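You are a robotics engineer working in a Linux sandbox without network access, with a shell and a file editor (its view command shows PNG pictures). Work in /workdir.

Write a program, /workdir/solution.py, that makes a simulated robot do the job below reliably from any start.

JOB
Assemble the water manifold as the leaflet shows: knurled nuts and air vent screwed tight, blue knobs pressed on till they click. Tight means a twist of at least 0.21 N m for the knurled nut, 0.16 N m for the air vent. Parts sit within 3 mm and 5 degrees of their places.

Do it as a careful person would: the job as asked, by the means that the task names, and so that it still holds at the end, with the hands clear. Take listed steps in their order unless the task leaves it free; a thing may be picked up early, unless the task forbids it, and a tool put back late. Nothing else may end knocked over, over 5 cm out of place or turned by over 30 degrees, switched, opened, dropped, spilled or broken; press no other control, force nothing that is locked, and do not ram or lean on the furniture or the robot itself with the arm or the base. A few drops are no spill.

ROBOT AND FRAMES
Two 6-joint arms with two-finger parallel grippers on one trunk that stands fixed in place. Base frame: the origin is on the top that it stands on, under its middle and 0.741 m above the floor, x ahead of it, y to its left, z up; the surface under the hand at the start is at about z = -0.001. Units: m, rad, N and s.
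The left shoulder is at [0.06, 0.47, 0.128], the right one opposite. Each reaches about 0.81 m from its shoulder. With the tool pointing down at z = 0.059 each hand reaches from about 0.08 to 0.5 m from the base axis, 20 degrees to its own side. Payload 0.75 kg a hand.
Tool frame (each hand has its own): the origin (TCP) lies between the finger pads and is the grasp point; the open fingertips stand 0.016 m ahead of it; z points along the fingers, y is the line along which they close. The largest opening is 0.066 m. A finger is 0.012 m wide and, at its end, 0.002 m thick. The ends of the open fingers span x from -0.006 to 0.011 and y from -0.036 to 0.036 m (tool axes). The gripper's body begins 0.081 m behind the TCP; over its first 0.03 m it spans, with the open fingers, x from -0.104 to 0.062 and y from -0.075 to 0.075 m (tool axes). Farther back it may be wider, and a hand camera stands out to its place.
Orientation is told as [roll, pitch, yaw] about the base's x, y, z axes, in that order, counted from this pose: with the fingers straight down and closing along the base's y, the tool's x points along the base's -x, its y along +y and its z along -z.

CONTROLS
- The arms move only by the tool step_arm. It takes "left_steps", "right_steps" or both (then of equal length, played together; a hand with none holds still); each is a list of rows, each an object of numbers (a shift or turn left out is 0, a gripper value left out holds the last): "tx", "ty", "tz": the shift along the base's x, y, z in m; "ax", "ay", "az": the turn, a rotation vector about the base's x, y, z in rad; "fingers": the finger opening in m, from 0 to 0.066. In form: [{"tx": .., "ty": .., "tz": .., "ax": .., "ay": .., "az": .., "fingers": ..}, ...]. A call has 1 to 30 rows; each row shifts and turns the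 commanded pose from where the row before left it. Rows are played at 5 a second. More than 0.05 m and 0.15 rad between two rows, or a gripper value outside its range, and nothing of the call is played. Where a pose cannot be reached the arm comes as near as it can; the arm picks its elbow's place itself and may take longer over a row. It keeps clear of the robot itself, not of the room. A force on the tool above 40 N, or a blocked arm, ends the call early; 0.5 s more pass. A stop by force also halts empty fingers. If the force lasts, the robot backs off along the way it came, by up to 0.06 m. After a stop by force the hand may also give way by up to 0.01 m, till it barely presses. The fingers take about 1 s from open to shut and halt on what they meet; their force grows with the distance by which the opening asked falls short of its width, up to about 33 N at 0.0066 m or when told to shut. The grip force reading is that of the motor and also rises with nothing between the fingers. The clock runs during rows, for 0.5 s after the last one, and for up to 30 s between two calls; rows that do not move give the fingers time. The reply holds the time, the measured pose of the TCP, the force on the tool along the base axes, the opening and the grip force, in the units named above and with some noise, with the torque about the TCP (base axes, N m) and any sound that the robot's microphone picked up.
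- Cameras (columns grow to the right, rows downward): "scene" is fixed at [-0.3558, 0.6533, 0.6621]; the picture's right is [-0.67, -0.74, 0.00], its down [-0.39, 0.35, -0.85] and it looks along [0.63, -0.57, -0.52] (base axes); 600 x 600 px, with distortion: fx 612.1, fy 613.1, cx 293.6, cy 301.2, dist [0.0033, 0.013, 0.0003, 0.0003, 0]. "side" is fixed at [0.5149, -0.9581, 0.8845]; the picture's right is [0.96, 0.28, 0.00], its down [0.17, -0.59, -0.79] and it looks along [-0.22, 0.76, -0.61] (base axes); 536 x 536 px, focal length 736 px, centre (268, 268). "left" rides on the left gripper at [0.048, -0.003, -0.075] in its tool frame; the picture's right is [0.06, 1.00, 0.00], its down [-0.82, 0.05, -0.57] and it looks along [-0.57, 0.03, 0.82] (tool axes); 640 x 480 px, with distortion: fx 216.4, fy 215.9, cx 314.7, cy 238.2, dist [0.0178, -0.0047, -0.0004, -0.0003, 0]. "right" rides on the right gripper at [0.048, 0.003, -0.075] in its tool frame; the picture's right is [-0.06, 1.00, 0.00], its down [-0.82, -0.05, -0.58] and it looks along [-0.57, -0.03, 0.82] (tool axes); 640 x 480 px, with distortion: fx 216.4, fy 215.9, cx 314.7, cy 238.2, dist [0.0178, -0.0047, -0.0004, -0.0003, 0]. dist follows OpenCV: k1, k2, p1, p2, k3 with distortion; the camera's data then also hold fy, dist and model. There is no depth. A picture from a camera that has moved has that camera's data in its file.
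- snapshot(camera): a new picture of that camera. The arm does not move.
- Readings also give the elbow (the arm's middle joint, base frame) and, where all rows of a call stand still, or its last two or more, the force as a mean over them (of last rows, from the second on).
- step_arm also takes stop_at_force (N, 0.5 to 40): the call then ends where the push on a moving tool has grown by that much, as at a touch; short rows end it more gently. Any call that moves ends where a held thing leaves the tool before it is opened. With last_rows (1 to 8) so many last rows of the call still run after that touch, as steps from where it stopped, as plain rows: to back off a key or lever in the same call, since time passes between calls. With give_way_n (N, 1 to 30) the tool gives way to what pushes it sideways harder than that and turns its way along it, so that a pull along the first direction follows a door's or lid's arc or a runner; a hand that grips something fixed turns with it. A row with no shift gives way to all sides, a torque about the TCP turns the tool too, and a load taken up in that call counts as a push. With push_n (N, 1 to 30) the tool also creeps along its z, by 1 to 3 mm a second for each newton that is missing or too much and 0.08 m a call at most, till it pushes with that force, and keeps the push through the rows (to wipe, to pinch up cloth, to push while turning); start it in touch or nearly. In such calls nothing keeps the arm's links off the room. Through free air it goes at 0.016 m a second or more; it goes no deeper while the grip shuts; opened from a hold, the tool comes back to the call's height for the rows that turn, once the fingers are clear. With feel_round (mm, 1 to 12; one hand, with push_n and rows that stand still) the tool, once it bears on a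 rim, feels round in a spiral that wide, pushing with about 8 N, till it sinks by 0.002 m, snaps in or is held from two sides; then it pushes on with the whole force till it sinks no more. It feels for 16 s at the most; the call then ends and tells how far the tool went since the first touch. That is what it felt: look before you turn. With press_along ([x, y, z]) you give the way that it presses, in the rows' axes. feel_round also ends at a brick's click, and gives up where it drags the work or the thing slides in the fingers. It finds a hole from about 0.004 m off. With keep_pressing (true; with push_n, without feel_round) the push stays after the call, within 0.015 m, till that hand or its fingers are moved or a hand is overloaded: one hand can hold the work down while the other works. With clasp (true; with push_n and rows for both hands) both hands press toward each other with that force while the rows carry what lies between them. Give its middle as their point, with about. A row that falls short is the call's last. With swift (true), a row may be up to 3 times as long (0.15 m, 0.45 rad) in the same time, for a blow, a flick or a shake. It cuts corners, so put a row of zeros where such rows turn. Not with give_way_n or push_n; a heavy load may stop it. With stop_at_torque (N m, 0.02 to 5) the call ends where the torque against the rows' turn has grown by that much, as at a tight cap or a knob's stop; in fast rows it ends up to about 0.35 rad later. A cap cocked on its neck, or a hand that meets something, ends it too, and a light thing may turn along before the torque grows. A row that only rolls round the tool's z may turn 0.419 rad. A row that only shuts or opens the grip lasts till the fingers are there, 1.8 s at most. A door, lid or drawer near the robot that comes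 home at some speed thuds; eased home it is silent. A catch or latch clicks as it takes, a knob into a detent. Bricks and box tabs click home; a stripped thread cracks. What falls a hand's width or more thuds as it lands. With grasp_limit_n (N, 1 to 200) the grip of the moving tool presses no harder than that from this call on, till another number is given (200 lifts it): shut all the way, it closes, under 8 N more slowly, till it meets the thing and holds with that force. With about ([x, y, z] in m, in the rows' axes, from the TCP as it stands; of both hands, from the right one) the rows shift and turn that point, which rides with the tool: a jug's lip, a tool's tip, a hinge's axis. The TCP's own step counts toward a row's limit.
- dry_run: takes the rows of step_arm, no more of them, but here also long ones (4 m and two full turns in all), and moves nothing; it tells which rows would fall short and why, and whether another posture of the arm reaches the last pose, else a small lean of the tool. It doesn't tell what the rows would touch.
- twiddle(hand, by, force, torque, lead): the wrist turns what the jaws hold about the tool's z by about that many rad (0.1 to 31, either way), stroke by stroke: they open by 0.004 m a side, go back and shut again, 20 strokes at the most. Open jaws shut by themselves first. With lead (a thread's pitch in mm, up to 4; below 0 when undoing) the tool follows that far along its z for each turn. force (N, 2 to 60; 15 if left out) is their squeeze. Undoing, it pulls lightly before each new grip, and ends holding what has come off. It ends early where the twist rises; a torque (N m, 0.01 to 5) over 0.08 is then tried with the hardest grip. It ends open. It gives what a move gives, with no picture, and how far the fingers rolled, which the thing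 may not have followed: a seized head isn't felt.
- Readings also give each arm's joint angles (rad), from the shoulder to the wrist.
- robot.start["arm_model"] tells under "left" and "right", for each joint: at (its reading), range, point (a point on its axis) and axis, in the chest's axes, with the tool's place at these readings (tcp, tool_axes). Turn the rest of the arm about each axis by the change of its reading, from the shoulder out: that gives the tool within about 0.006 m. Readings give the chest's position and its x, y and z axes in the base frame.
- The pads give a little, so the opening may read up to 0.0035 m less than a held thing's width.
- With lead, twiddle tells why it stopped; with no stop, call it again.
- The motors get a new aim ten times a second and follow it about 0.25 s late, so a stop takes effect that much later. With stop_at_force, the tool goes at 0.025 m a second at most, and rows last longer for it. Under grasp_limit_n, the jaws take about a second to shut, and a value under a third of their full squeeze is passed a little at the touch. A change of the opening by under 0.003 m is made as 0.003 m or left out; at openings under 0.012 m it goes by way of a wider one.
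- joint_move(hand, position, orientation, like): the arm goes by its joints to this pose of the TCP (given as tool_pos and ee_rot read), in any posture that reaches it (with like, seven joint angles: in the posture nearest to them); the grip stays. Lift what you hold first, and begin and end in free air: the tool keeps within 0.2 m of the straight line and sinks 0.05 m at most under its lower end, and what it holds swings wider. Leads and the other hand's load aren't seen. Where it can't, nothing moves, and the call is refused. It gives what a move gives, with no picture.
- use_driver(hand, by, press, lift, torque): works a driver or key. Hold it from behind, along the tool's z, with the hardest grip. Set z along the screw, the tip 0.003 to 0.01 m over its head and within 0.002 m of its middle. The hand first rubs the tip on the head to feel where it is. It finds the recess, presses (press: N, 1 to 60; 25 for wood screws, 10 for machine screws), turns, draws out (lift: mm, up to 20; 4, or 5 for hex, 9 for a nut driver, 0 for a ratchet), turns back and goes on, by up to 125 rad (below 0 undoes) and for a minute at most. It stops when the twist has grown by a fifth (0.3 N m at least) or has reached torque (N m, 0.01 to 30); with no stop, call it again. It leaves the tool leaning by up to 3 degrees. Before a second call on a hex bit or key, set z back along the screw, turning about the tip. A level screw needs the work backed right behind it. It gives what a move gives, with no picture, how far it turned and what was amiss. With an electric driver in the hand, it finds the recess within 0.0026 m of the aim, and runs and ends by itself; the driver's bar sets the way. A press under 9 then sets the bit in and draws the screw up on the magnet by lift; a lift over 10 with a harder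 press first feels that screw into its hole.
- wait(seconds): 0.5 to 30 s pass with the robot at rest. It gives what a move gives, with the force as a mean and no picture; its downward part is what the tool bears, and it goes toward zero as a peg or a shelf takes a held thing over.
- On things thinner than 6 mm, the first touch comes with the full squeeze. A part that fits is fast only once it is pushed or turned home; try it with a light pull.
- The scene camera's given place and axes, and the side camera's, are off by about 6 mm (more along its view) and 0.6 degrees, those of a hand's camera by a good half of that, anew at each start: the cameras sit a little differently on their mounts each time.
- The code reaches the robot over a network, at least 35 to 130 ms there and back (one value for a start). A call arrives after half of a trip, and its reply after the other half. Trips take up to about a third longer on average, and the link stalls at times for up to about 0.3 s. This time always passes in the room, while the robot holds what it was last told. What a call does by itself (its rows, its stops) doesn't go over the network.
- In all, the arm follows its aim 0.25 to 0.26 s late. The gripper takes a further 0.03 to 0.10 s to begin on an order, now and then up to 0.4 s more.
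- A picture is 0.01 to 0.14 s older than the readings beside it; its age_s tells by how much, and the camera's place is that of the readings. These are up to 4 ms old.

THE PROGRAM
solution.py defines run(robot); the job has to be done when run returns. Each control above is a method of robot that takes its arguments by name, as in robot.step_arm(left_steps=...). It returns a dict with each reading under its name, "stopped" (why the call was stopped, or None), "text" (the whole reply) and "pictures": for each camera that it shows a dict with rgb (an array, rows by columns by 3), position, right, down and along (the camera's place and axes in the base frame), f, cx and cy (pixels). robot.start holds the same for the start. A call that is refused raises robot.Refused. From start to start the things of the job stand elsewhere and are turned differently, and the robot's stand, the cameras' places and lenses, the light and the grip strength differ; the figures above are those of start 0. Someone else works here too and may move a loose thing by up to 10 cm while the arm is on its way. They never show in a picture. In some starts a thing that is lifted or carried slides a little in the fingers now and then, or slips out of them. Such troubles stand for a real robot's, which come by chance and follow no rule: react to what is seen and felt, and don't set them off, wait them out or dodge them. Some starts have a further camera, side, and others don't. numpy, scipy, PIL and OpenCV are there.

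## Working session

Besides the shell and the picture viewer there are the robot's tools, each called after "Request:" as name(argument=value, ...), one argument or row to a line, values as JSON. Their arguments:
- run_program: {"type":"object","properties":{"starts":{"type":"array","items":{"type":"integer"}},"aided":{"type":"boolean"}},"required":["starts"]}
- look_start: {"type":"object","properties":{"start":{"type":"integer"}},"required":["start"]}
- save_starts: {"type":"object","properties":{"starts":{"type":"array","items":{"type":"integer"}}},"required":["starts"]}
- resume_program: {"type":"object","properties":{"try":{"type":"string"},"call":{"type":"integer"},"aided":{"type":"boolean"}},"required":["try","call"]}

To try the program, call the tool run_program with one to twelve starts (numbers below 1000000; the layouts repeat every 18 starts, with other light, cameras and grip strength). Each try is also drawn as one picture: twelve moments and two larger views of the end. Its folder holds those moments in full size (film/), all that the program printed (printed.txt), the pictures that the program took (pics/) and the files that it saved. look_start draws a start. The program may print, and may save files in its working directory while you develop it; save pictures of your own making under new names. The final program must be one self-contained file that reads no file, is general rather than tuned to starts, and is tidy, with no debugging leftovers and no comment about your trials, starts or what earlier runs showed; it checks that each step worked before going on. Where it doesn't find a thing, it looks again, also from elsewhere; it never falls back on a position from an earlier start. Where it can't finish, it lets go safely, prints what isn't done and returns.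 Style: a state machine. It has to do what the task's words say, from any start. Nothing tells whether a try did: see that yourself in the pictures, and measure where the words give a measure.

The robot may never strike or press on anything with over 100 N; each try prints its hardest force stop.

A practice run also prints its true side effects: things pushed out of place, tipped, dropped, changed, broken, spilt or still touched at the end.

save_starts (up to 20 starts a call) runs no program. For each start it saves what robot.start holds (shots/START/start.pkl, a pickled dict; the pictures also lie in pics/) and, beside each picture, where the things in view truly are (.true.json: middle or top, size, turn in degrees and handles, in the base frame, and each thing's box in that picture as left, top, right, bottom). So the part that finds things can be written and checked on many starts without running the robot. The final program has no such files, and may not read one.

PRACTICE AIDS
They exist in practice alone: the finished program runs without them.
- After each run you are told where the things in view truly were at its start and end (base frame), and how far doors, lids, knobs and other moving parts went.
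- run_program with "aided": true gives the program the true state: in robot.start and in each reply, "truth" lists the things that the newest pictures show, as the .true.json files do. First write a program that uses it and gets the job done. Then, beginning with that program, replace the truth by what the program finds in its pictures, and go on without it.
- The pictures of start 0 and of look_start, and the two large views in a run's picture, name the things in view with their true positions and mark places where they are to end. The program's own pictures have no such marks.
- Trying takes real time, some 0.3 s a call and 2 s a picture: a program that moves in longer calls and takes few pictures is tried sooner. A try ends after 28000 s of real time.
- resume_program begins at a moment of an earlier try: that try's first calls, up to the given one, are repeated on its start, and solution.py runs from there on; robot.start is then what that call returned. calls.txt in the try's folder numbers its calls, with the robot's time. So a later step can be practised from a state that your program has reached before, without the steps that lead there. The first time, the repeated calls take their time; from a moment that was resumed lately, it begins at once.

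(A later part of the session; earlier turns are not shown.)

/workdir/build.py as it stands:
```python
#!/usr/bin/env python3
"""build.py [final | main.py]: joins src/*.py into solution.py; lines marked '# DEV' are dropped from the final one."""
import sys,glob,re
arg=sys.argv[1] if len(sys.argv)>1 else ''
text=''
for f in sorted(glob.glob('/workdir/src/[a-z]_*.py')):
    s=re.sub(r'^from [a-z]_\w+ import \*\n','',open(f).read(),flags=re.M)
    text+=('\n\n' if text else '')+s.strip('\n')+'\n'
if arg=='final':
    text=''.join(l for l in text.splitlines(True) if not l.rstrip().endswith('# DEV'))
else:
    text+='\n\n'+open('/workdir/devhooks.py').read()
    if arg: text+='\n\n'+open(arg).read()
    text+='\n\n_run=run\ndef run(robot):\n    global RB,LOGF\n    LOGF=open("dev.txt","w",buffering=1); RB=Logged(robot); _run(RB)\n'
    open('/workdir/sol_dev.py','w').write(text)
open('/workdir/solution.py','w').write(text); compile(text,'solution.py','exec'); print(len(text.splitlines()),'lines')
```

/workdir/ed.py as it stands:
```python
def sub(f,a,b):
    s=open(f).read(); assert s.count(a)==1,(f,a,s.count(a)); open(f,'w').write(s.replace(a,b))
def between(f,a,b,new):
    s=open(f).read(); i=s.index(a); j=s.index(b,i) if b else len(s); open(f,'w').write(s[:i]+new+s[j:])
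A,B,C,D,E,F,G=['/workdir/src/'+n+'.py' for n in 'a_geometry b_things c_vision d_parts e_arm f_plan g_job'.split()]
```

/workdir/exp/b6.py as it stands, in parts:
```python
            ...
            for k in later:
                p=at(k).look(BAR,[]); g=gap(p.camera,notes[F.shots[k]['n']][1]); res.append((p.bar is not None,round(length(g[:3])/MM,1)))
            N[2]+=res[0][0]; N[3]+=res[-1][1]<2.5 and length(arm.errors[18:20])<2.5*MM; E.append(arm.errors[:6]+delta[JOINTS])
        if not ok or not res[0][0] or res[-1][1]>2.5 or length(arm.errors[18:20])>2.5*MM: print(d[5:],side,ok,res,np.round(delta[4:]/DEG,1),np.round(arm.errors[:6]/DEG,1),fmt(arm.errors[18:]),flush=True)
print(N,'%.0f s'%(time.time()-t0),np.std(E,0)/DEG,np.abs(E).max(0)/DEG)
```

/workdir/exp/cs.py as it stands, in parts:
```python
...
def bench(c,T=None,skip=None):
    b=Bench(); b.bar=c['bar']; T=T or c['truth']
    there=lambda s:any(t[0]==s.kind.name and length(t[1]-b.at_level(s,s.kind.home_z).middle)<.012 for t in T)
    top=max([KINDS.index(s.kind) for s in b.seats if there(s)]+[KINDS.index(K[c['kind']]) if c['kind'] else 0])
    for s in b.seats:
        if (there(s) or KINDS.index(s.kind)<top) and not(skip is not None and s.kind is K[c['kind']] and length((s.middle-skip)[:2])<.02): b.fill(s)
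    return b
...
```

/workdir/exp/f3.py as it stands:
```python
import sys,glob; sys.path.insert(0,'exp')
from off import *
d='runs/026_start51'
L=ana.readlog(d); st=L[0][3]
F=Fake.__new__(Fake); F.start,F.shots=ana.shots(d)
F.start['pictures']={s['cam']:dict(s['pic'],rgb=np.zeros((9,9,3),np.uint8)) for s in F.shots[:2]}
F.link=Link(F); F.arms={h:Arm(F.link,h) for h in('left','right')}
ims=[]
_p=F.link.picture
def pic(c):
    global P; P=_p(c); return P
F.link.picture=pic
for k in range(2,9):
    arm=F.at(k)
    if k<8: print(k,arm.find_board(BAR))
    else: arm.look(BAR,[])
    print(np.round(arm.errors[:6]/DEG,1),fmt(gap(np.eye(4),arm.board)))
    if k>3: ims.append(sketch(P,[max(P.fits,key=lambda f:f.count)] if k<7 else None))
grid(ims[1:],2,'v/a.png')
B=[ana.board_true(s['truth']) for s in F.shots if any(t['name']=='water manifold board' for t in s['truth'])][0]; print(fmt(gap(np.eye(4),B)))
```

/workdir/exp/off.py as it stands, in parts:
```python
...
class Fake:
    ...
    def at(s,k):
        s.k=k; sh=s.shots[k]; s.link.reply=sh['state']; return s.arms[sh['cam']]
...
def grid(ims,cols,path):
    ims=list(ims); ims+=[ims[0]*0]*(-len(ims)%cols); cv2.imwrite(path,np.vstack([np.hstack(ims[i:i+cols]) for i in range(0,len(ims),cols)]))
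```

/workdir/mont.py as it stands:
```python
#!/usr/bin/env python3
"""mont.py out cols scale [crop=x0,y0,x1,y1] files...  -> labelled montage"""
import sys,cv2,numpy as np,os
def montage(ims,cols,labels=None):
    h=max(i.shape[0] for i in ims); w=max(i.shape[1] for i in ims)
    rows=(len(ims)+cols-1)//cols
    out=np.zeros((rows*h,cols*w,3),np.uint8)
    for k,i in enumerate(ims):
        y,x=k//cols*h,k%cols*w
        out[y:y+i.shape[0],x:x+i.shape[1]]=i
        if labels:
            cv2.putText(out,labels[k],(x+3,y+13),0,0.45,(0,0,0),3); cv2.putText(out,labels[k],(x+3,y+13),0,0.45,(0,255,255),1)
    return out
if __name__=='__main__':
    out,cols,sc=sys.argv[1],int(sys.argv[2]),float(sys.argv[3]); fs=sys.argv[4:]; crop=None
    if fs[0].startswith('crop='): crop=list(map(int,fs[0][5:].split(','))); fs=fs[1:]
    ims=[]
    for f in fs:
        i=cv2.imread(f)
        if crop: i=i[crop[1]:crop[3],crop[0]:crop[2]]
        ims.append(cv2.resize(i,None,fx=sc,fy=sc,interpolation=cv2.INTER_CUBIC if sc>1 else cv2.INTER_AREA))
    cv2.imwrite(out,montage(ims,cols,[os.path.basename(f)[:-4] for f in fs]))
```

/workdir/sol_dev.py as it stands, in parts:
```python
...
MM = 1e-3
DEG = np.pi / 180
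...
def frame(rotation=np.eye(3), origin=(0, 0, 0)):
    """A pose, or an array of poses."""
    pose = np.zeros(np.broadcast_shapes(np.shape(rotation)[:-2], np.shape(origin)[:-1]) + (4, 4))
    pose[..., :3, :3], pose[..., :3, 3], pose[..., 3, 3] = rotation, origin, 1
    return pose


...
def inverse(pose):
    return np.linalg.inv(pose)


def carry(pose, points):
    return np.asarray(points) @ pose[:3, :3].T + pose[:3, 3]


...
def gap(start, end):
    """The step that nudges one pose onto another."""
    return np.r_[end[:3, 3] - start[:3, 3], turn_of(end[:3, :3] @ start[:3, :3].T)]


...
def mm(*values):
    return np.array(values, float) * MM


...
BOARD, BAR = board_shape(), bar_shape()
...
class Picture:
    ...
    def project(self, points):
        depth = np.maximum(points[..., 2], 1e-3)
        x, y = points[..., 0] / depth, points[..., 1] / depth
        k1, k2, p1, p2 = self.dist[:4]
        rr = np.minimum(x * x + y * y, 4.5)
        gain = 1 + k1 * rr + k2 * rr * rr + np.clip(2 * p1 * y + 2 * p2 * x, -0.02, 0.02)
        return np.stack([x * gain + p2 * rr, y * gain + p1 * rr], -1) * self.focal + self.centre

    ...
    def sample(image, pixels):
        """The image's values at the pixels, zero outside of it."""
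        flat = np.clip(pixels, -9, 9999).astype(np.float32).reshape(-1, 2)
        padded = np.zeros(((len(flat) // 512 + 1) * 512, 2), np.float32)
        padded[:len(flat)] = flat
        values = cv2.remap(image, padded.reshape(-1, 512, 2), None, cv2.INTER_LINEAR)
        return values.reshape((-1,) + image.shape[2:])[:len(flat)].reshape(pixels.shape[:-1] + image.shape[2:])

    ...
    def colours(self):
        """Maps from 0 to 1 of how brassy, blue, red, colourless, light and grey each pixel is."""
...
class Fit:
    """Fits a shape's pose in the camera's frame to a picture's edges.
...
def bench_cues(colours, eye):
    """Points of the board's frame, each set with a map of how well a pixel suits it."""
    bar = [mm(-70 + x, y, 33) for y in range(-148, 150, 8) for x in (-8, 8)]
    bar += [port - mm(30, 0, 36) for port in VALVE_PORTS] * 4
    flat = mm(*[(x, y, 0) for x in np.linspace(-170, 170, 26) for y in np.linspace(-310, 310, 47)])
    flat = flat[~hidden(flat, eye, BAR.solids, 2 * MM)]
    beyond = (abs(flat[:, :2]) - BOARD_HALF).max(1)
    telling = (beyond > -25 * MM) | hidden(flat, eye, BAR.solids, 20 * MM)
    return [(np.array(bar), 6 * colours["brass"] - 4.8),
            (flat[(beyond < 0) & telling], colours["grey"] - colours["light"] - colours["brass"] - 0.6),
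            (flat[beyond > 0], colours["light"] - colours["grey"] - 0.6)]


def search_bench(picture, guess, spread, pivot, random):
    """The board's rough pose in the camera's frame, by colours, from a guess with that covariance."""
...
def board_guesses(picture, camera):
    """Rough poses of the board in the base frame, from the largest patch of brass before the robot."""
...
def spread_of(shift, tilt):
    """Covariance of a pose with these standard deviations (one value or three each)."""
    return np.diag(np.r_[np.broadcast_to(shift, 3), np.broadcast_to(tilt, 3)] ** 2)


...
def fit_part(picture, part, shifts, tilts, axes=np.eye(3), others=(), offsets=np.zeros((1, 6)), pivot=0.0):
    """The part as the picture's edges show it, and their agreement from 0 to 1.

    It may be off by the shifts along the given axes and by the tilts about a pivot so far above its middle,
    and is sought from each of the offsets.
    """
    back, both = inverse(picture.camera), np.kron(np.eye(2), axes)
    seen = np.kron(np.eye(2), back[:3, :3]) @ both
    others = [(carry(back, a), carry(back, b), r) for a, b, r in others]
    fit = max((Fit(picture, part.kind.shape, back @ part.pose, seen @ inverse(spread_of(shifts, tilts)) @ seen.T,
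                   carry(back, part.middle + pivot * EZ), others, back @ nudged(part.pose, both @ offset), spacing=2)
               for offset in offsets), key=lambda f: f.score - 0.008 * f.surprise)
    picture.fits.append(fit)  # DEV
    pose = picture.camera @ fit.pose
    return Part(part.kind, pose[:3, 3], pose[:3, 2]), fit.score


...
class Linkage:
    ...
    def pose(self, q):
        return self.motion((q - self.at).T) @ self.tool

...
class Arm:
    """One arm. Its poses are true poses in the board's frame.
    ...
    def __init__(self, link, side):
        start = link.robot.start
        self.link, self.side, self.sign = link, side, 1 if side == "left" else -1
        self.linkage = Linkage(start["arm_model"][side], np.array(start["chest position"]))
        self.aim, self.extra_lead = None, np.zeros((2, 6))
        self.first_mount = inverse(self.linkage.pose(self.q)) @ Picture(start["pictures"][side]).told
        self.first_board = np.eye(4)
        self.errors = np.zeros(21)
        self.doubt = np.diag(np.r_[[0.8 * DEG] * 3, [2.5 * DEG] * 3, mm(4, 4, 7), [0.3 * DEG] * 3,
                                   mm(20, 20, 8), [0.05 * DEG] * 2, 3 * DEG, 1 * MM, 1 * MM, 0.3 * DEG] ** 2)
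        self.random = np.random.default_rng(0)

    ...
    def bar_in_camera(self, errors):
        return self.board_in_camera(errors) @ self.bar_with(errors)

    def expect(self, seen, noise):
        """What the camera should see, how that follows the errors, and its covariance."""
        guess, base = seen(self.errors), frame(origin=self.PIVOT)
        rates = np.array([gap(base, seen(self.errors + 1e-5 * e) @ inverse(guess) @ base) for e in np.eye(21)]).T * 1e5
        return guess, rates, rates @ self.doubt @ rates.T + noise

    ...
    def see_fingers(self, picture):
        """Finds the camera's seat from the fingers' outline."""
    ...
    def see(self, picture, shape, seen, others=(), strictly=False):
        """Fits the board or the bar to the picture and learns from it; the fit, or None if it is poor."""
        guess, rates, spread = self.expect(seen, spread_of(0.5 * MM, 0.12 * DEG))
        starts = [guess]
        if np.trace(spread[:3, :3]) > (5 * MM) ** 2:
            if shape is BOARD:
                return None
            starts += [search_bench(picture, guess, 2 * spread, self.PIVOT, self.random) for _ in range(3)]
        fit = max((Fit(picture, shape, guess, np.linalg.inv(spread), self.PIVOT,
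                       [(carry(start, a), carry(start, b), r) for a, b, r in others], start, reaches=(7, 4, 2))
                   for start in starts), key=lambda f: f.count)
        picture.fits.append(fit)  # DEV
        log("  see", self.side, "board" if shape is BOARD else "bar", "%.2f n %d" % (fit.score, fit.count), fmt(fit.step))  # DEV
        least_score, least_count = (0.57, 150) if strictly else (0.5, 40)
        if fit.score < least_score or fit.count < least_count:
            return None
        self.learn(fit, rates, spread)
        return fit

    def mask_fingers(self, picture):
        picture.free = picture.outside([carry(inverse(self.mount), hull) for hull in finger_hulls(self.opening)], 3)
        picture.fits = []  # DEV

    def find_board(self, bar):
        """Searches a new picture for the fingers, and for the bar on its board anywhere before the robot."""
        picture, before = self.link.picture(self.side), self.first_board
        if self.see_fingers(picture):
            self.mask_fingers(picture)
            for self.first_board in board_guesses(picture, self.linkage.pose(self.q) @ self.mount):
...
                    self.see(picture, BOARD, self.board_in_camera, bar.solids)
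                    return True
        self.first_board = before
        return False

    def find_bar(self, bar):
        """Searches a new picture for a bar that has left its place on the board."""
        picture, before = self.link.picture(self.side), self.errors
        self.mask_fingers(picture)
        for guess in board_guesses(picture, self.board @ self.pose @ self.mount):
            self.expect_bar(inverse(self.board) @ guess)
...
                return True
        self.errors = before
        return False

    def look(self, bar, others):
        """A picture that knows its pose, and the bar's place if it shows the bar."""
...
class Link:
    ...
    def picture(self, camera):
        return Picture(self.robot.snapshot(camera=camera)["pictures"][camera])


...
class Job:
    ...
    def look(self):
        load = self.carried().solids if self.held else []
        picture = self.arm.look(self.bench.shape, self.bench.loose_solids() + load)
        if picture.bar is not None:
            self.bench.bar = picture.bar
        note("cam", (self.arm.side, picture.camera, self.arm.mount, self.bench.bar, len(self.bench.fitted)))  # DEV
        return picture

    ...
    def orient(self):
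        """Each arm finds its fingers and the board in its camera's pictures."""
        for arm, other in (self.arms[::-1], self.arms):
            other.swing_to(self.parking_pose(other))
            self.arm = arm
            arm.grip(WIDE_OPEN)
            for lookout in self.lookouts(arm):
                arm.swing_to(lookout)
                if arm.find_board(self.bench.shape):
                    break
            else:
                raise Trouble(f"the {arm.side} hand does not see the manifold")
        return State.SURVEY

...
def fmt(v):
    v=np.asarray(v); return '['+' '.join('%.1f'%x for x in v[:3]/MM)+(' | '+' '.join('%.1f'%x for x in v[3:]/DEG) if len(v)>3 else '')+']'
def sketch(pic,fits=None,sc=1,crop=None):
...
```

```bash
cd /workdir && python3 - <<'E'
from ed import *
sub(E,"[[0.8 * DEG] * 3, [2.5 * DEG] * 3, mm(4, 4, 7)","[[0.8 * DEG] * 3, [3.2 * DEG] * 3, mm(4, 4, 7)")
between(E,"        starts = [guess]\n","        picture.fits.append(fit)  # DEV","""        unsure = np.diag(spread) @ np.repeat([1, 0.15 ** 2], 3) > (5 * MM) ** 2
        if unsure and shape is BOARD:
            return None

        def fit_from(start):
            return Fit(picture, shape, guess, np.linalg.inv(spread), self.PIVOT,
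                       [(carry(start, a), carry(start, b), r) for a, b, r in others], start, reaches=(7, 4, 2))

        fit = fit_from(guess)
        for wider in (2, 2, 2, 5, 5, 10, 10) if unsure else ():
            if fit.score < 0.7:
                rough = fit_from(search_bench(picture, guess, wider * spread, self.PIVOT, self.random))
                fit = max(fit, fit_from(rough.pose), key=lambda f: f.count)
""")
between(E,"        picture, before = self.link.picture(self.side), self.first_board","    def find_bar","""        picture, before = self.link.picture(self.side), self.first_board
        if self.see_fingers(picture):
            self.mask_fingers(picture)
            doubt = self.doubt
            for self.first_board in [*hints, *board_guesses(picture, self.linkage.pose(self.q) @ self.mount)]:
                if self.see(picture, bar, self.bar_in_camera, strictly=True):
                    self.doubt = doubt  # so large a correction is only a start for the real one
                    self.see(picture, bar, self.bar_in_camera)
                    self.see(picture, BOARD, self.board_in_camera, bar.solids)
                    return True
        self.first_board = before
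        return False

""")
sub(E,"def find_board(self, bar):","def find_board(self, bar, hints=()):")
sub(G,"""        for arm, other in (self.arms[::-1], self.arms):
""","""        boards = []
        for arm, other in (self.arms[::-1], self.arms):
""")
sub(G,"""                if arm.find_board(self.bench.shape):
""","""                if arm.find_board(self.bench.shape, boards):
                    boards.append(arm.board)
""")
E
python3 build.py; OMP_NUM_THREADS=1 timeout 550 python3 exp/b6.py 2.5 | head -40;  OMP_NUM_THREADS=1 python3 exp/f3.py | head -50
```

```text
1945 lines
023_start59 right True [(True, 6.6), (True, 3.7), (False, 2.9)] [-3.2 -1.6  0.1] [-0.9 -0.5  0.2  8.8  0.3 -0.3] [0.5 0.2 0.1]
023_start53 left True [(False, 0.6), (True, 0.7), (False, 0.6)] [ 1.   2.6 -0.3] [-0.1 -0.6  0.2  4.8 -2.9  4.6] [0.1 -0.3 -0.9]
023_start52 left False [] [ 2.3  0.2 -1.9] [0. 0. 0. 0. 0. 0.] [0.0 0.0 0.0]
023_start51 left True [(False, 11.2), (False, 12.2), (True, 1.6)] [-2.5 -0.5 -0.4] [ 1.   0.3  0.5 -3.6  1.7  6.8] [0.3 -0.6 -0.8]
023_start47 right True [(False, 0.5), (True, 0.2), (False, 0.3)] [-0.8  3.6  4.9] [-0.7 -0.5  0.3  1.4 -4.  -8.6] [-0.0 0.3 0.7]
022_start8 left True [(False, 0.6), (True, 0.2), (False, 0.1)] [-1.1 -2.9  4.3] [-0.4 -0.7  0.5  2.4  2.  -2.3] [0.2 0.0 -0.2]
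022_start41 right True [(True, 7.5), (True, 3.9), (False, 3.1)] [-3.3 -1.7  2.3] [-1.3 -0.8  0.2  9.   0.6 -2.7] [0.5 0.3 0.1]
022_start11 right True [(False, 0.3), (True, 0.2), (False, 0.2)] [ 3.2 -1.9  4.2] [-0.3 -0.4  0.5 -2.7  1.1 -8.1] [-0.0 0.2 0.8]
022_start1 left True [(False, 2.8), (True, 1.2), (False, 0.9)] [ 0.4 -1.5 -3.4] [ 1.   0.9  0.  -9.5  1.   7.1] [0.4 -0.2 -0.2]
021_start41 right True [(True, 6.6), (True, 3.8), (False, 2.9)] [1.8 2.1 2.9] [-0.5 -0.8  0.2  3.9 -3.2 -3.2] [0.5 0.3 0.6]
[46 45 39 42] 68 s [0.4426 0.4616 0.3402 3.0565 1.2611 2.3599] [1.2978 1.1657 0.7345 9.1159 3.0842 6.4454]
  see right bar 0.44 n 196 [-6.7 10.4 8.1 | 4.5 0.2 1.6]
  see right bar 0.32 n 137 [-10.3 -2.4 4.7 | 0.9 1.5 2.5]
  see right bar 0.25 n 114 [-6.8 5.9 16.1 | 4.6 1.6 1.6]
2 False
[-0. -0. -0. -0. -0. -0.] [-0.0 -0.0 -0.0 | -0.0 -0.0 -0.0]
  see right bar 0.65 n 334 [-7.0 12.8 -4.3 | 3.1 1.2 0.9]
  see right bar 0.65 n 335 [0.0 0.2 -1.0 | 0.1 0.1 0.0]
  see right board 0.94 n 212 [0.0 0.7 0.9 | 0.3 0.0 -0.0]
3 True
[ 0.3  0.3  0.2 -3.7 -0.2  0.1] [211.7 -98.7 3.4 | 0.0 0.0 -13.2]
  see left bar 0.22 n 79 [0.8 7.1 4.1 | 3.0 -0.6 0.2]
  see left bar 0.19 n 85 [-8.7 5.1 2.7 | 2.2 2.2 1.9]
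  see left bar 0.29 n 76 [-4.5 -13.4 12.8 | 0.6 0.8 -0.7]
4 False
[0. 0. 0. 0. 0. 0.] [0.0 0.0 0.0 | 0.0 0.0 0.0]
  see left bar 0.42 n 177 [-6.6 7.4 1.0 | 2.0 1.2 0.8]
  see left bar 0.39 n 149 [-1.6 1.7 4.9 | 1.0 -0.2 0.2]
  see left bar 0.41 n 176 [-1.9 -3.1 11.4 | 0.8 -0.6 -0.3]
5 False
[0. 0. 0. 0. 0. 0.] [0.0 0.0 0.0 | 0.0 0.0 0.0]
  see left bar 0.30 n 82 [-7.0 -9.0 -8.2 | -1.4 2.0 0.4]
  see left bar 0.29 n 100 [-0.3 -9.1 -11.7 | -1.2 0.2 -0.3]
  see left bar 0.28 n 77 [-0.3 0.4 -4.9 | 0.2 -0.4 -2.4]
6 False
[0. 0. 0. 0. 0. 0.] [0.0 0.0 0.0 | 0.0 0.0 0.0]
  see left bar 0.30 n 111 [-3.5 -1.8 7.3 | -0.2 -0.5 -0.3]
  see left bar 0.68 n 184 [-50.1 1.7 -17.4 | 5.3 -4.2 -1.8]
  see left bar 0.68 n 185 [-1.6 -2.3 1.5 | 0.1 0.2 0.1]
  see left board 0.96 n 141 [0.2 -0.2 0.3 | 0.1 0.0 -0.0]
7 True
[ 0.   0.2  0.4 -6.7  1.7 -0.3] [190.0 -80.0 7.0 | 0.0 0.0 -18.6]
  see left bar 0.73 n 347 [8.4 11.0 6.5 | -0.6 0.7 0.4]
  see left board 0.87 n 98 [1.2 -0.1 -0.5 | 0.1 0.1 0.1]
[ 1.2  0.7  0.4 -5.9  0.9  6.8] [206.9 -86.5 4.6 | -0.0 0.0 -12.7]
[206.0 -93.0 5.0 | 0.0 0.0 -13.0]
```

```bash
cd /workdir && cat >> exp/f3.py <<'E'
sol_dev.QUIET=True
for k in range(9,17):
    F.at(k).look(BAR,[])
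ims=[]
for k in (2,5):
    arm=F.at(k); p=F.link.picture(arm.side); arm.mask_fingers(p); true=arm.bar_in_camera(arm.errors)
    fresh=Arm(F.link,arm.side); fresh.first_mount=arm.mount
    G=board_guesses(p,arm.linkage.pose(arm.q)@arm.mount)
    def obj(pose,guess):
        return [round(float(p.sample(cv2.GaussianBlur(s*p.free,(0,0),2),p.project(carry(pose,pts))).sum())) for pts,s in bench_cues(p.colours,inverse(guess)[:3,3])]
    for g in G:
        fresh.first_board=g; guess,rates,spread=fresh.expect(fresh.bar_in_camera,spread_of(.5*MM,.12*DEG)); base=frame(origin=arm.PIVOT)
        st=gap(base,true@inverse(guess)@base); print(k,'true',fmt(st),'prior %.0f'%(st@np.linalg.inv(spread)@st),obj(true,guess))
        for w in (2,5,10):
            r=search_bench(p,guess,w*spread,arm.PIVOT,arm.random); print('    ',fmt(gap(base,r@inverse(guess)@base)),obj(r,guess))
    ims+=[np.uint8(np.stack([p.colours[c] for c in ('light','grey','brass')],-1)*255),sketch(p,[Fit(p,BAR,true,np.eye(6)*1e6,arm.PIVOT)])]
grid(ims,2,'v/a.png')
E
OMP_NUM_THREADS=1 python3 exp/f3.py | tail -24
```

```text
2 true [-8.6 10.2 1.7 | 3.5 -0.2 2.0] prior 3 [-62, 24, 24]
     [-2.3 -155.5 -127.2 | 22.0 4.9 -6.2] [0, 0, 0]
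     [9.3 -160.2 -122.3 | 21.3 6.2 -5.4] [0, 0, 0]
     [-1.2 -162.0 -126.2 | 21.4 5.9 -5.6] [0, 0, 0]
2 true [1.2 11.7 2.6 | 3.5 -0.2 2.0] prior 3 [-62, 23, 24]
     [17.6 -169.2 -134.8 | 21.7 4.8 -5.3] [0, 0, 0]
     [-9.1 -143.5 -150.8 | 21.0 4.4 -6.9] [0, 0, 0]
     [-0.5 -157.0 -124.2 | 22.0 5.7 -5.5] [0, 0, 0]
2 true [-18.4 8.7 0.9 | 3.5 -0.2 2.0] prior 4 [-62, 26, 24]
     [10.4 -158.0 -135.5 | 19.6 7.9 -4.4] [0, 0, 0]
     [11.4 -159.4 -121.3 | 22.0 5.0 -6.0] [0, 0, 0]
     [3.5 -164.1 -124.4 | 21.2 4.6 -6.4] [0, 0, 0]
5 true [23.8 26.1 -0.6 | 5.4 -4.9 -1.6] prior 13 [-60, 21, 19]
     [-189.3 -141.0 -157.5 | 27.2 -30.6 0.5] [0, 0, -10]
     [89.9 -262.7 -130.2 | 24.6 8.9 -3.8] [0, -2, 8]
     [89.4 -257.5 -123.5 | 24.6 18.2 -3.1] [0, 0, 10]
5 true [36.4 30.3 2.8 | 5.4 -4.9 -1.6] prior 17 [-60, 19, 19]
     [-49.9 -260.4 -160.7 | 27.4 -18.5 2.8] [0, 0, 0]
     [103.4 -291.7 -108.5 | 24.0 9.8 -5.7] [0, 0, 6]
     [117.2 -241.1 -140.0 | 27.6 2.7 7.5] [0, -2, 6]
5 true [11.1 21.9 -4.0 | 5.4 -4.9 -1.6] prior 10 [-60, 23, 19]
     [-40.8 -228.8 -151.9 | 35.4 -11.6 4.0] [0, 0, -5]
     [-56.2 -266.0 -156.8 | 31.2 -21.3 10.7] [0, 0, 0]
     [90.7 -249.0 -135.2 | 29.7 11.0 7.9] [0, 0, 6]
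```

View /workdir/v/a.png

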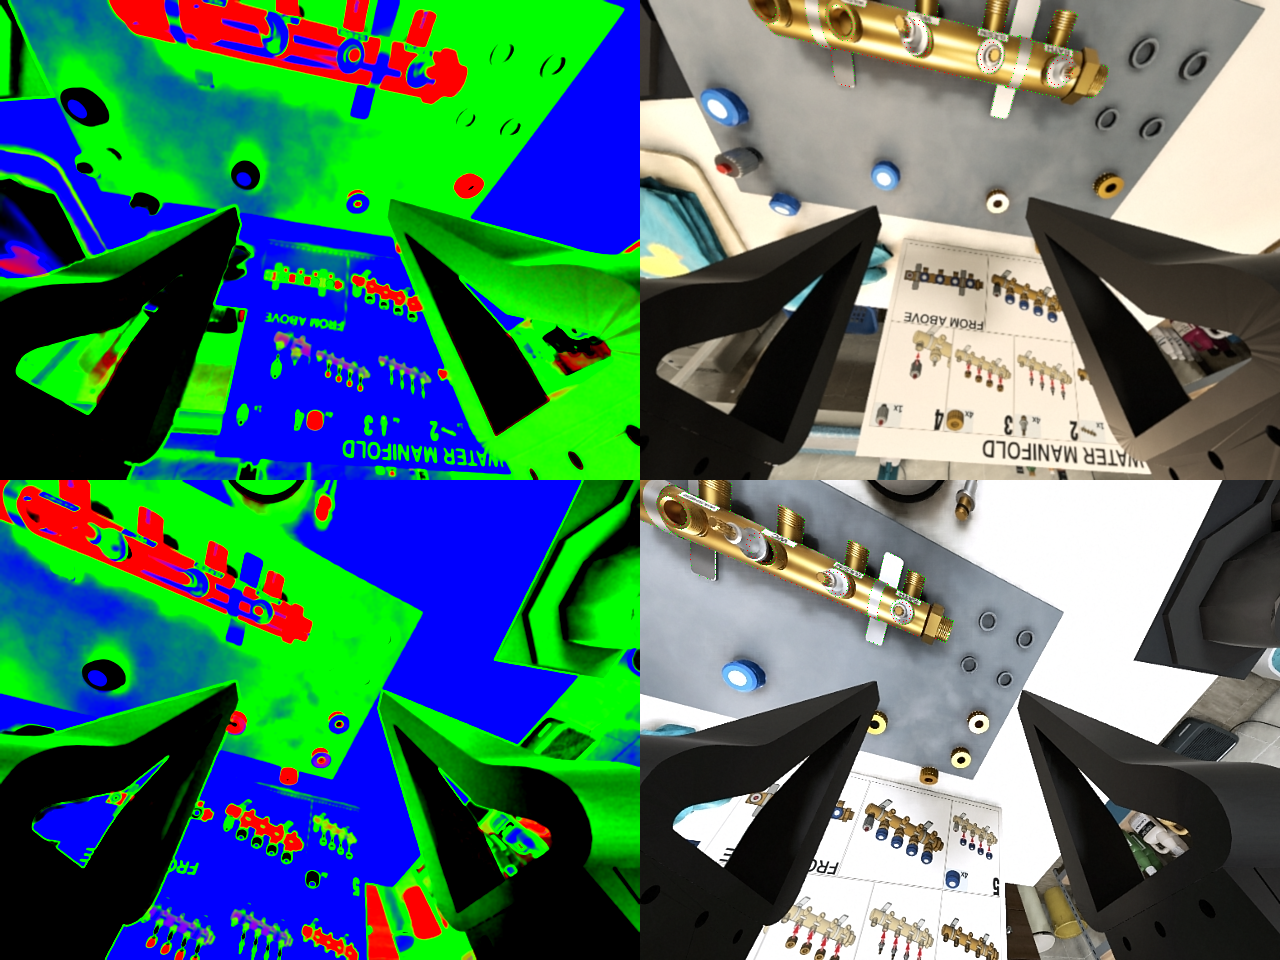

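```bash
cd /workdir && python3 - <<'E'
from ed import *
sub(C,"""    return [(np.array(bar), 6 * colours["brass"] - 4.8),""","""    return [(np.array(bar), 6 * cv2.morphologyEx(colours["brass"], cv2.MORPH_CLOSE, np.ones((9, 9))) - 3.6),""")
sub(C,"""colours["brass"] - 0.6),""","""colours["brass"] - 0.5),""")
sub(C,"""colours["grey"] - 0.6)]""","""colours["grey"] - 0.5)]""")
sub('exp/b6.py',"res.append((p.bar is not None,","res.append((p.bar is not None or '%.2f/%d'%(p.fits[0].score,len(p.fits[0].match.pixels)),")
sub('exp/b6.py',"N[2]+=res[0][0];","N[2]+=res[0][0] is True;")
sub('exp/b6.py',"or not res[0][0] or","or res[0][0] is not True or")
E
python3 build.py; OMP_NUM_THREADS=1 python3 exp/f3.py > /tmp/f3.txt & cd /workdir; sleep 2; OMP_NUM_THREADS=1 timeout 550 python3 exp/b6.py 2.5 | head -40; wait; head -60 /tmp/f3.txt
```

```text
1945 lines
023_start59 right True [(True, 6.6), (True, 3.7), ('0.00/0', 2.9)] [-3.2 -1.6  0.1] [-0.9 -0.5  0.2  8.8  0.3 -0.3] [0.5 0.2 0.0]
023_start53 left True [('0.26/563', 0.6), (True, 0.7), ('0.00/0', 0.6)] [ 1.   2.6 -0.3] [-0.1 -0.6  0.2  4.8 -2.9  4.6] [0.1 -0.3 -0.9]
023_start51 left True [('0.23/426', 11.2), ('0.22/428', 12.2), (True, 1.7)] [-2.5 -0.5 -0.4] [ 1.   0.3  0.5 -3.6  1.7  6.8] [0.3 -0.6 -0.8]
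023_start47 right True [('0.20/568', 0.5), (True, 0.2), ('0.00/0', 0.3)] [-0.8  3.6  4.9] [-0.7 -0.5  0.3  1.4 -4.  -8.6] [-0.0 0.3 0.7]
022_start8 left True [('0.38/564', 0.6), (True, 0.2), ('0.00/0', 0.1)] [-1.1 -2.9  4.3] [-0.4 -0.7  0.5  2.4  2.  -2.3] [0.2 0.0 -0.2]
022_start41 right True [(True, 7.5), (True, 3.9), ('0.00/0', 3.1)] [-3.3 -1.7  2.3] [-1.3 -0.8  0.2  9.   0.6 -2.7] [0.5 0.3 0.1]
022_start11 right True [('0.27/589', 0.3), (True, 0.2), ('0.00/0', 0.2)] [ 3.2 -1.9  4.2] [-0.3 -0.4  0.5 -2.7  1.1 -8.1] [-0.0 0.2 0.8]
022_start1 left True [('0.39/522', 2.8), (True, 1.2), ('0.00/0', 0.9)] [ 0.4 -1.5 -3.4] [ 1.   0.9  0.  -9.5  1.   7.1] [0.4 -0.2 -0.2]
021_start41 right True [(True, 6.6), (True, 3.8), ('0.00/0', 2.9)] [1.8 2.1 2.9] [-0.5 -0.8  0.2  3.8 -3.2 -3.2] [0.5 0.3 0.6]
[46 46 40 43] 62 s [0.4468 0.4584 0.3371 3.0665 1.2509 2.3506] [1.2985 1.1657 0.7345 9.115  3.0826 6.448 ]
  see right bar 0.66 n 287 [-8.3 9.7 1.9 | 3.4 -0.2 2.1]
  see right bar 0.66 n 287 [0.3 0.7 -0.6 | 0.1 0.0 -0.0]
  see right board 0.93 n 132 [0.2 0.1 0.2 | 0.0 -0.1 0.0]
2 True
[ 0.3  0.2  0.1 -3.7 -0.4 -0.9] [212.1 -97.4 3.0 | 0.0 0.0 -12.2]
  see right bar 0.65 n 335 [0.4 0.7 -0.5 | -0.1 0.7 -0.9]
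  see right bar 0.65 n 332 [-0.0 0.1 -0.1 | -0.1 0.1 -0.3]
  see right board 0.94 n 213 [-0.1 0.4 0.5 | 0.1 0.2 -0.3]
3 True
[ 0.4  1.6  2.5 -3.7 -4.1  0.2] [213.5 -90.0 -19.5 | 0.0 -0.0 -14.1]
  see left bar 0.65 n 132 [-56.0 4.7 -11.9 | 4.8 -5.9 3.2]
  see left bar 0.19 n 85 [-8.7 5.1 2.7 | 2.2 2.2 1.9]
  see left bar 0.66 n 134 [-4.9 19.6 3.0 | 4.8 -5.9 3.2]
4 False
[0. 0. 0. 0. 0. 0.] [0.0 0.0 0.0 | 0.0 0.0 0.0]
  see left bar 0.70 n 290 [24.4 26.5 -0.7 | 5.4 -4.8 -1.5]
  see left bar 0.69 n 288 [-0.3 1.8 -5.5 | 0.1 -0.0 -0.1]
  see left board 0.94 n 153 [0.3 -0.1 0.0 | -0.0 0.1 -0.0]
5 True
[ 0.7  0.6  0.3 -6.9  1.9  0.1] [196.5 -79.8 4.5 | -0.0 0.0 -18.7]
  see left bar 0.29 n 74 [-4.4 1.6 0.3 | -0.1 0.2 0.1]
  see left bar 0.27 n 85 [-17.3 6.6 3.2 | 0.0 0.6 0.3]
  see left bar 0.28 n 71 [-12.8 1.8 -0.5 | -0.1 0.6 0.5]
6 False
[ 0.7  0.6  0.3 -6.9  1.9  0.1] [196.5 -79.7 4.5 | -0.0 0.0 -18.7]
  see left bar 0.26 n 90 [-0.5 -1.7 -0.5 | -0.0 0.1 0.2]
  see left bar 0.24 n 103 [0.8 -1.0 0.2 | -0.2 0.0 0.4]
  see left bar 0.35 n 106 [0.8 -0.9 -0.6 | -0.1 0.0 0.3]
7 False
[ 0.7  0.6  0.3 -6.9  1.9  0.1] [196.5 -79.7 4.5 | -0.0 0.0 -18.7]
  see left bar 0.24 n 106 [-0.3 -1.2 -0.3 | 0.2 0.5 -0.6]
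  see left board 0.88 n 100 [4.0 2.5 1.1 | -0.3 1.0 0.9]
[ 1.2  0.6  0.2 -5.8  1.3  6.3] [205.3 -85.2 5.8 | -0.0 0.0 -13.2]
[206.0 -93.0 5.0 | 0.0 0.0 -13.0]
2 true [-9.0 10.0 2.1 | 3.6 -0.5 2.5] prior 3 [85, 46, 35]
     [-11.2 17.1 10.1 | 5.2 -0.0 2.2] [139, 50, 33]
     [59.3 -156.2 -172.8 | 18.8 5.6 3.8] [0, 0, 0]
     [22.8 -157.5 -124.4 | 22.1 5.7 -5.5] [0, 0, 0]
2 true [0.8 11.6 3.0 | 3.6 -0.5 2.5] prior 3 [85, 46, 35]
     [0.2 18.0 10.8 | 4.9 -0.2 2.2] [138, 48, 34]
     [-32.8 -173.6 -143.6 | 20.4 2.7 -6.1] [0, 0, 0]
     [10.7 -163.8 -127.3 | 21.9 6.8 -4.5] [0, 0, 0]
2 true [-18.9 8.5 1.2 | 3.6 -0.5 2.5] prior 4 [85, 48, 35]
     [-20.9 16.1 9.9 | 5.4 -0.0 2.1] [139, 52, 32]
     [52.6 -148.7 -168.8 | 20.4 8.2 1.9] [0, 0, 0]
     [9.7 -159.6 -120.2 | 23.1 4.6 -5.4] [0, 0, 0]
5 true [24.3 26.0 -0.5 | 5.4 -4.9 -1.6] prior 13 [109, 43, 32]
     [19.1 28.0 1.7 | 5.9 -3.4 -1.6] [116, 46, 32]
     [2.6 -232.9 -155.9 | 35.5 -5.8 1.5] [0, 0, 0]
     [94.4 -245.6 -163.5 | 24.2 8.3 0.0] [0, 0, 6]
5 true [36.9 30.2 2.9 | 5.4 -4.9 -1.6] prior 17 [109, 41, 32]
     [27.4 31.2 2.5 | 5.3 -2.6 -1.4] [124, 40, 31]
     [-46.3 -268.3 -148.8 | 28.8 -8.6 1.0] [0, 0, -1]
     [99.3 -271.5 -133.5 | 25.9 1.3 18.0] [0, 0, 4]
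5 true [11.7 21.8 -3.8 | 5.4 -4.9 -1.6] prior 10 [109, 45, 32]
     [3.5 19.8 -2.9 | 5.0 -2.9 -1.7] [122, 48, 30]
     [26.5 -268.6 -146.8 | 26.9 8.7 4.3] [0, 0, 4]
     [48.8 -199.6 -153.8 | 29.5 17.9 -0.3] [0, -3, 12]
```

```bash
cd /workdir && python3 - <<'E'
from ed import *
between(E,"        for wider in (2, 2, 2","        picture.fits.append(fit)  # DEV","""        for _ in range(4):
            if shape is not BOARD and len(fit.match.pixels) > 100 and fit.score < (0.7 if unsure else 0.55):
                rough = fit_from(search_bench(picture, guess, 2 * spread, self.PIVOT, self.random))
                fit = max(fit, fit_from(rough.pose), key=lambda f: f.count)
""")
E
python3 build.py; OMP_NUM_THREADS=1 timeout 550 python3 exp/b6.py 4 > /tmp/f3.txt & cd /workdir; sleep 2; OMP_NUM_THREADS=1 timeout 550 python3 exp/b6.py 2.5 | head -40; wait; head -20 /tmp/f3.txt; python3 mont.py v/a.png 3 1 runs/026_start51/dbg/008[24]_held.jpg runs/026_start51/dbg/0133_held.jpg
```

```text
1945 lines
023_start59 right True [(True, 6.6), (True, 3.7), ('0.00/0', 2.9)] [-3.2 -1.6  0.1] [-0.9 -0.5  0.2  8.8  0.3 -0.3] [0.5 0.2 0.0]
022_start41 right True [(True, 7.5), (True, 3.9), ('0.00/0', 3.1)] [-3.3 -1.7  2.3] [-1.3 -0.8  0.2  9.   0.6 -2.7] [0.5 0.3 0.1]
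021_start41 right True [(True, 6.6), (True, 3.8), ('0.00/0', 2.9)] [1.8 2.1 2.9] [-0.5 -0.8  0.2  3.8 -3.2 -3.2] [0.5 0.3 0.6]
[46 46 46 43] 53 s [0.4929 0.4569 0.3538 3.0564 1.2426 2.3701] [1.674  1.1657 0.9232 9.1186 3.0822 6.7638]
023_start59 right True [(True, 6.6), (True, 3.7), ('0.00/0', 2.9)] [-5.1 -2.5  0.2] [-1.  -0.5  0.2 10.7  1.3 -0.4] [0.5 0.2 0.1]
022_start41 right True [(True, 7.5), (True, 4.0), ('0.00/0', 3.1)] [-5.3 -2.6  3.7] [-1.6 -0.8  0.2 11.   1.6 -4. ] [0.5 0.3 0.1]
021_start41 right True [(True, 6.9), (True, 4.0), ('0.00/0', 3.1)] [2.9 3.4 4.7] [-1.  -0.9  0.3  2.8 -4.4 -4.9] [0.8 0.4 0.9]
[46 46 46 43] 55 s [0.6116 0.4591 0.3523 3.0593 1.2396 2.3658] [1.5799 1.1899 0.9367 9.1455 3.0942 6.7637]
```

View /workdir/v/a.png

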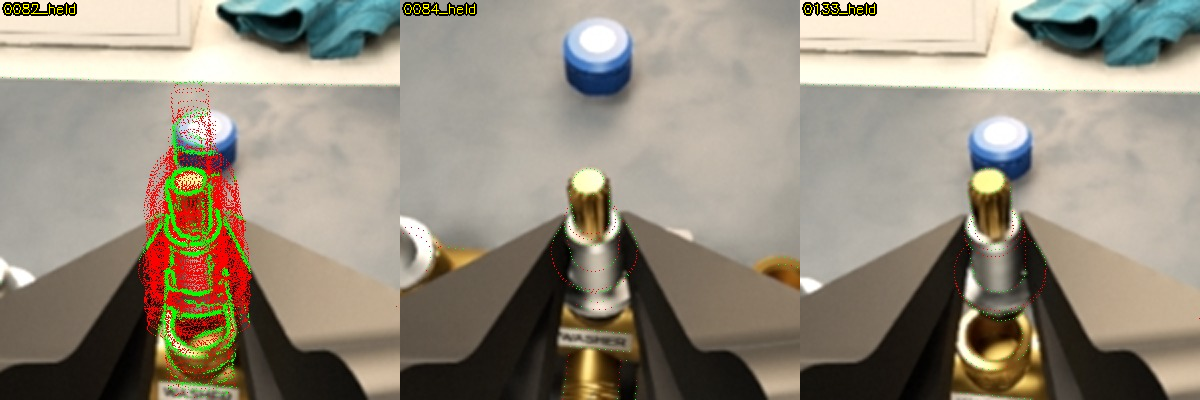

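```bash
cd /workdir
cat exp/h4.py; grep -n "def hidden" -A28 src/a_geometry.py; grep -n "def edges" -A42 src/a_geometry.py
```

```text
import sys,glob,time; sys.path.insert(0,'/workdir/exp')
from held import *
rng=np.random.default_rng(0)
for name,p,part,tool,t in cases(sys.argv[1:]):
    out=name[2:]+' '+part.kind.name[-4:]+' t%d'%t[2]
    for k in range(3):
        st=np.zeros(6) if k==0 else np.r_[mm(rng.normal(0,3),0,rng.uniform(-10,3)),0,rng.uniform(-70,70)*DEG*(k==2),0]
        P=tool@nudged(inverse(tool)@part.pose,st); t0=time.time(); p.fits=[]
        got=fit_held(p,Part(part.kind,P[:3,3],P[:3,2]),tool)
        out+=' | '+('%s t%d'%(fmt(got.middle-t[1]),got.tilt/DEG) if got else 'None')+' %.2f %.1fs'%(max(f.score for f in p.fits),time.time()-t0)
    print(out)
166:def hidden(points, eye, solids, margin):
167-    """Which points lie in or behind one of the cylinders, each grown by the margin."""
168-    if not len(solids):
169-        return np.zeros(len(points), bool)
170-    a, b, radius = (np.array(column) for column in zip(*solids))
171-    axis, height = unit(b - a), np.linalg.norm(b - a, axis=1)
172-    start, ray = eye - a, points - eye
173-    start_along, ray_along = (start * axis).sum(1), ray @ axis.T + 1e-12
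174-    qa = np.maximum((ray * ray).sum(1)[:, None] - ray_along ** 2, 1e-14)
175-    qb = ray @ start.T - ray_along * start_along
176-    qc = (start * start).sum(1) - start_along ** 2 - (radius + margin) ** 2
177-    root = np.sqrt(np.maximum(qb * qb - qa * qc, 0))
178-    ends = (-margin - start_along) / ray_along, (height + margin - start_along) / ray_along
179-    enter = np.maximum(np.maximum((-qb - root) / qa, np.minimum(*ends)), 0)
180-    leave = np.minimum(np.minimum((-qb + root) / qa, np.maximum(*ends)), 1)
181-    return (enter < leave).any(1)
129:    def edges(self, eye, pitch, others=()):
130-        """Points, tangents and weights of the edges seen from the eye, about pitch rad apart."""
131-        segments = [(a, b, w) for a, b, facing, w in self.lines if np.dot(eye - a, facing) >= 0]
132-        for a, b, radius, w in self.walls:
133-            axis = unit(b - a)
134-            out = eye - a - axis * np.dot(eye - a, axis)
135-            if length(out) > 1.02 * radius:
136-                c = radius / length(out)
137-                for sign in (-1, 1):
138-                    offset = radius * (c * unit(out) + sign * np.sqrt(1 - c * c) * np.cross(axis, unit(out)))
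139-                    segments.append((a + offset, b + offset, w))
140-        points, tangents, weights = [], [], []
141-        for a, b, w in segments:
142-            n = max(1, round(angle(a - eye, b - eye) / pitch))
143-            points.append(a + np.outer((np.arange(n) + 0.5) / n, b - a))
144-            tangents.append(np.tile(unit(b - a), (n, 1)))
145-            weights.append(np.full(n, w))
146-        for centre, axis, radius, w in self.circles:
147-            n = int(np.clip(2 * np.pi * radius / length(centre - eye) / pitch, 8, 160))
148-            t = np.arange(n) * 2 * np.pi / n
149-            spokes = np.c_[np.cos(t), np.sin(t)] @ swing(EZ, axis)[:, :2].T
150-            points.append(centre + radius * spokes)
151-            tangents.append(np.cross(axis, spokes))
152-            weights.append(np.full(n, w))
153-        points, tangents, weights = map(np.concatenate, (points, tangents, weights))
154-        seen = ~hidden(points, eye, self.solids, -0.15 * MM) & ~hidden(points, eye, others, 1.5 * MM)
155-        return points[seen], tangents[seen], weights[seen]
156-
157-
158-def hull_of(solid, margin=0.0):
159-    """Points on both rims of a cylinder that is grown by the margin."""
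160-    a, b, radius = solid
161-    axis, t = unit(b - a), np.arange(16) * np.pi / 8
162-    rim = (radius + margin) * np.c_[np.cos(t), np.sin(t)] @ frames_along(axis, EX)[:, :2].T
163-    return np.vstack([a - margin * axis + rim, b + margin * axis + rim])
164-
165-
166-def hidden(points, eye, solids, margin):
167-    """Which points lie in or behind one of the cylinders, each grown by the margin."""
168-    if not len(solids):
169-        return np.zeros(len(points), bool)
170-    a, b, radius = (np.array(column) for column in zip(*solids))
171-    axis, height = unit(b - a), np.linalg.norm(b - a, axis=1)
```

```bash
cd /workdir && cat exp/held.py
```

```text
import sys,re; sys.path.insert(0,'/workdir/exp')
from off import *
sol_dev.QUIET=True
def cases(runs):
    for d in runs:
        d='/workdir/runs/'+d
        lines={}; kind=None
        for l in open(d+'/dev.txt'):
            m=re.match(r'\d+\s+move \w (.{6})',l)
            if m: kind=[k for k in KINDS if k.name[-6:]==m.group(1)][0]; pitch=float(re.search(r'pitch (-?\d+)',l).group(1))
            m=re.match(r'(\d+)\s+held ([\d.]+) \[(.*?)\] change \[(.*?)\]',l)
            if m: lines[int(m.group(1))]=(kind,pitch,(np.array(m.group(3).split(),float)-np.array(m.group(4).split(),float))*MM,l)
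        notes={n:data for n,name,tag,data in ana.readlog(d) if name=='note' and tag=='cam'}
        st,shots=ana.shots(d); shots={s['n']:s for s in shots}
        for start,p in views(d):
            if p.n in lines:
                kind,pitch,mid,l=lines[p.n]; side,cam,mount=notes[p.n][:3]; tool=cam@inverse(mount)
                axis=inverse(tool_on(kind,pitch*DEG))[:3,2]
                T=[t for t in truths(start,p.truth) if t[0] is kind]; part=Part(kind,mid,axis).moved(tool)
                t=min(T,key=lambda t:length(t[1]-part.middle))
                p.opening=shots[p.n]['state'][side+'_width']; p.mount=mount
                yield d[-11:]+' %d'%p.n,p,part,tool,t
if __name__=='__main__':
    ims=[]
    for name,p,part,tool,t in cases(['018_start18','018_start29','018_start20']):
        if part.kind is not INSERT: continue
        got,score=fit_held(p,part,tool)
        im=sketch(p,[],4,(270,140,360,240)); cv2.putText(im,name,(3,15),0,0.5,(0,0,255)); ims.append(im)
        ims.append(sketch(p,None,4,(270,140,360,240)))
    grid(ims[:16],4,'/workdir/v/a.png')
```

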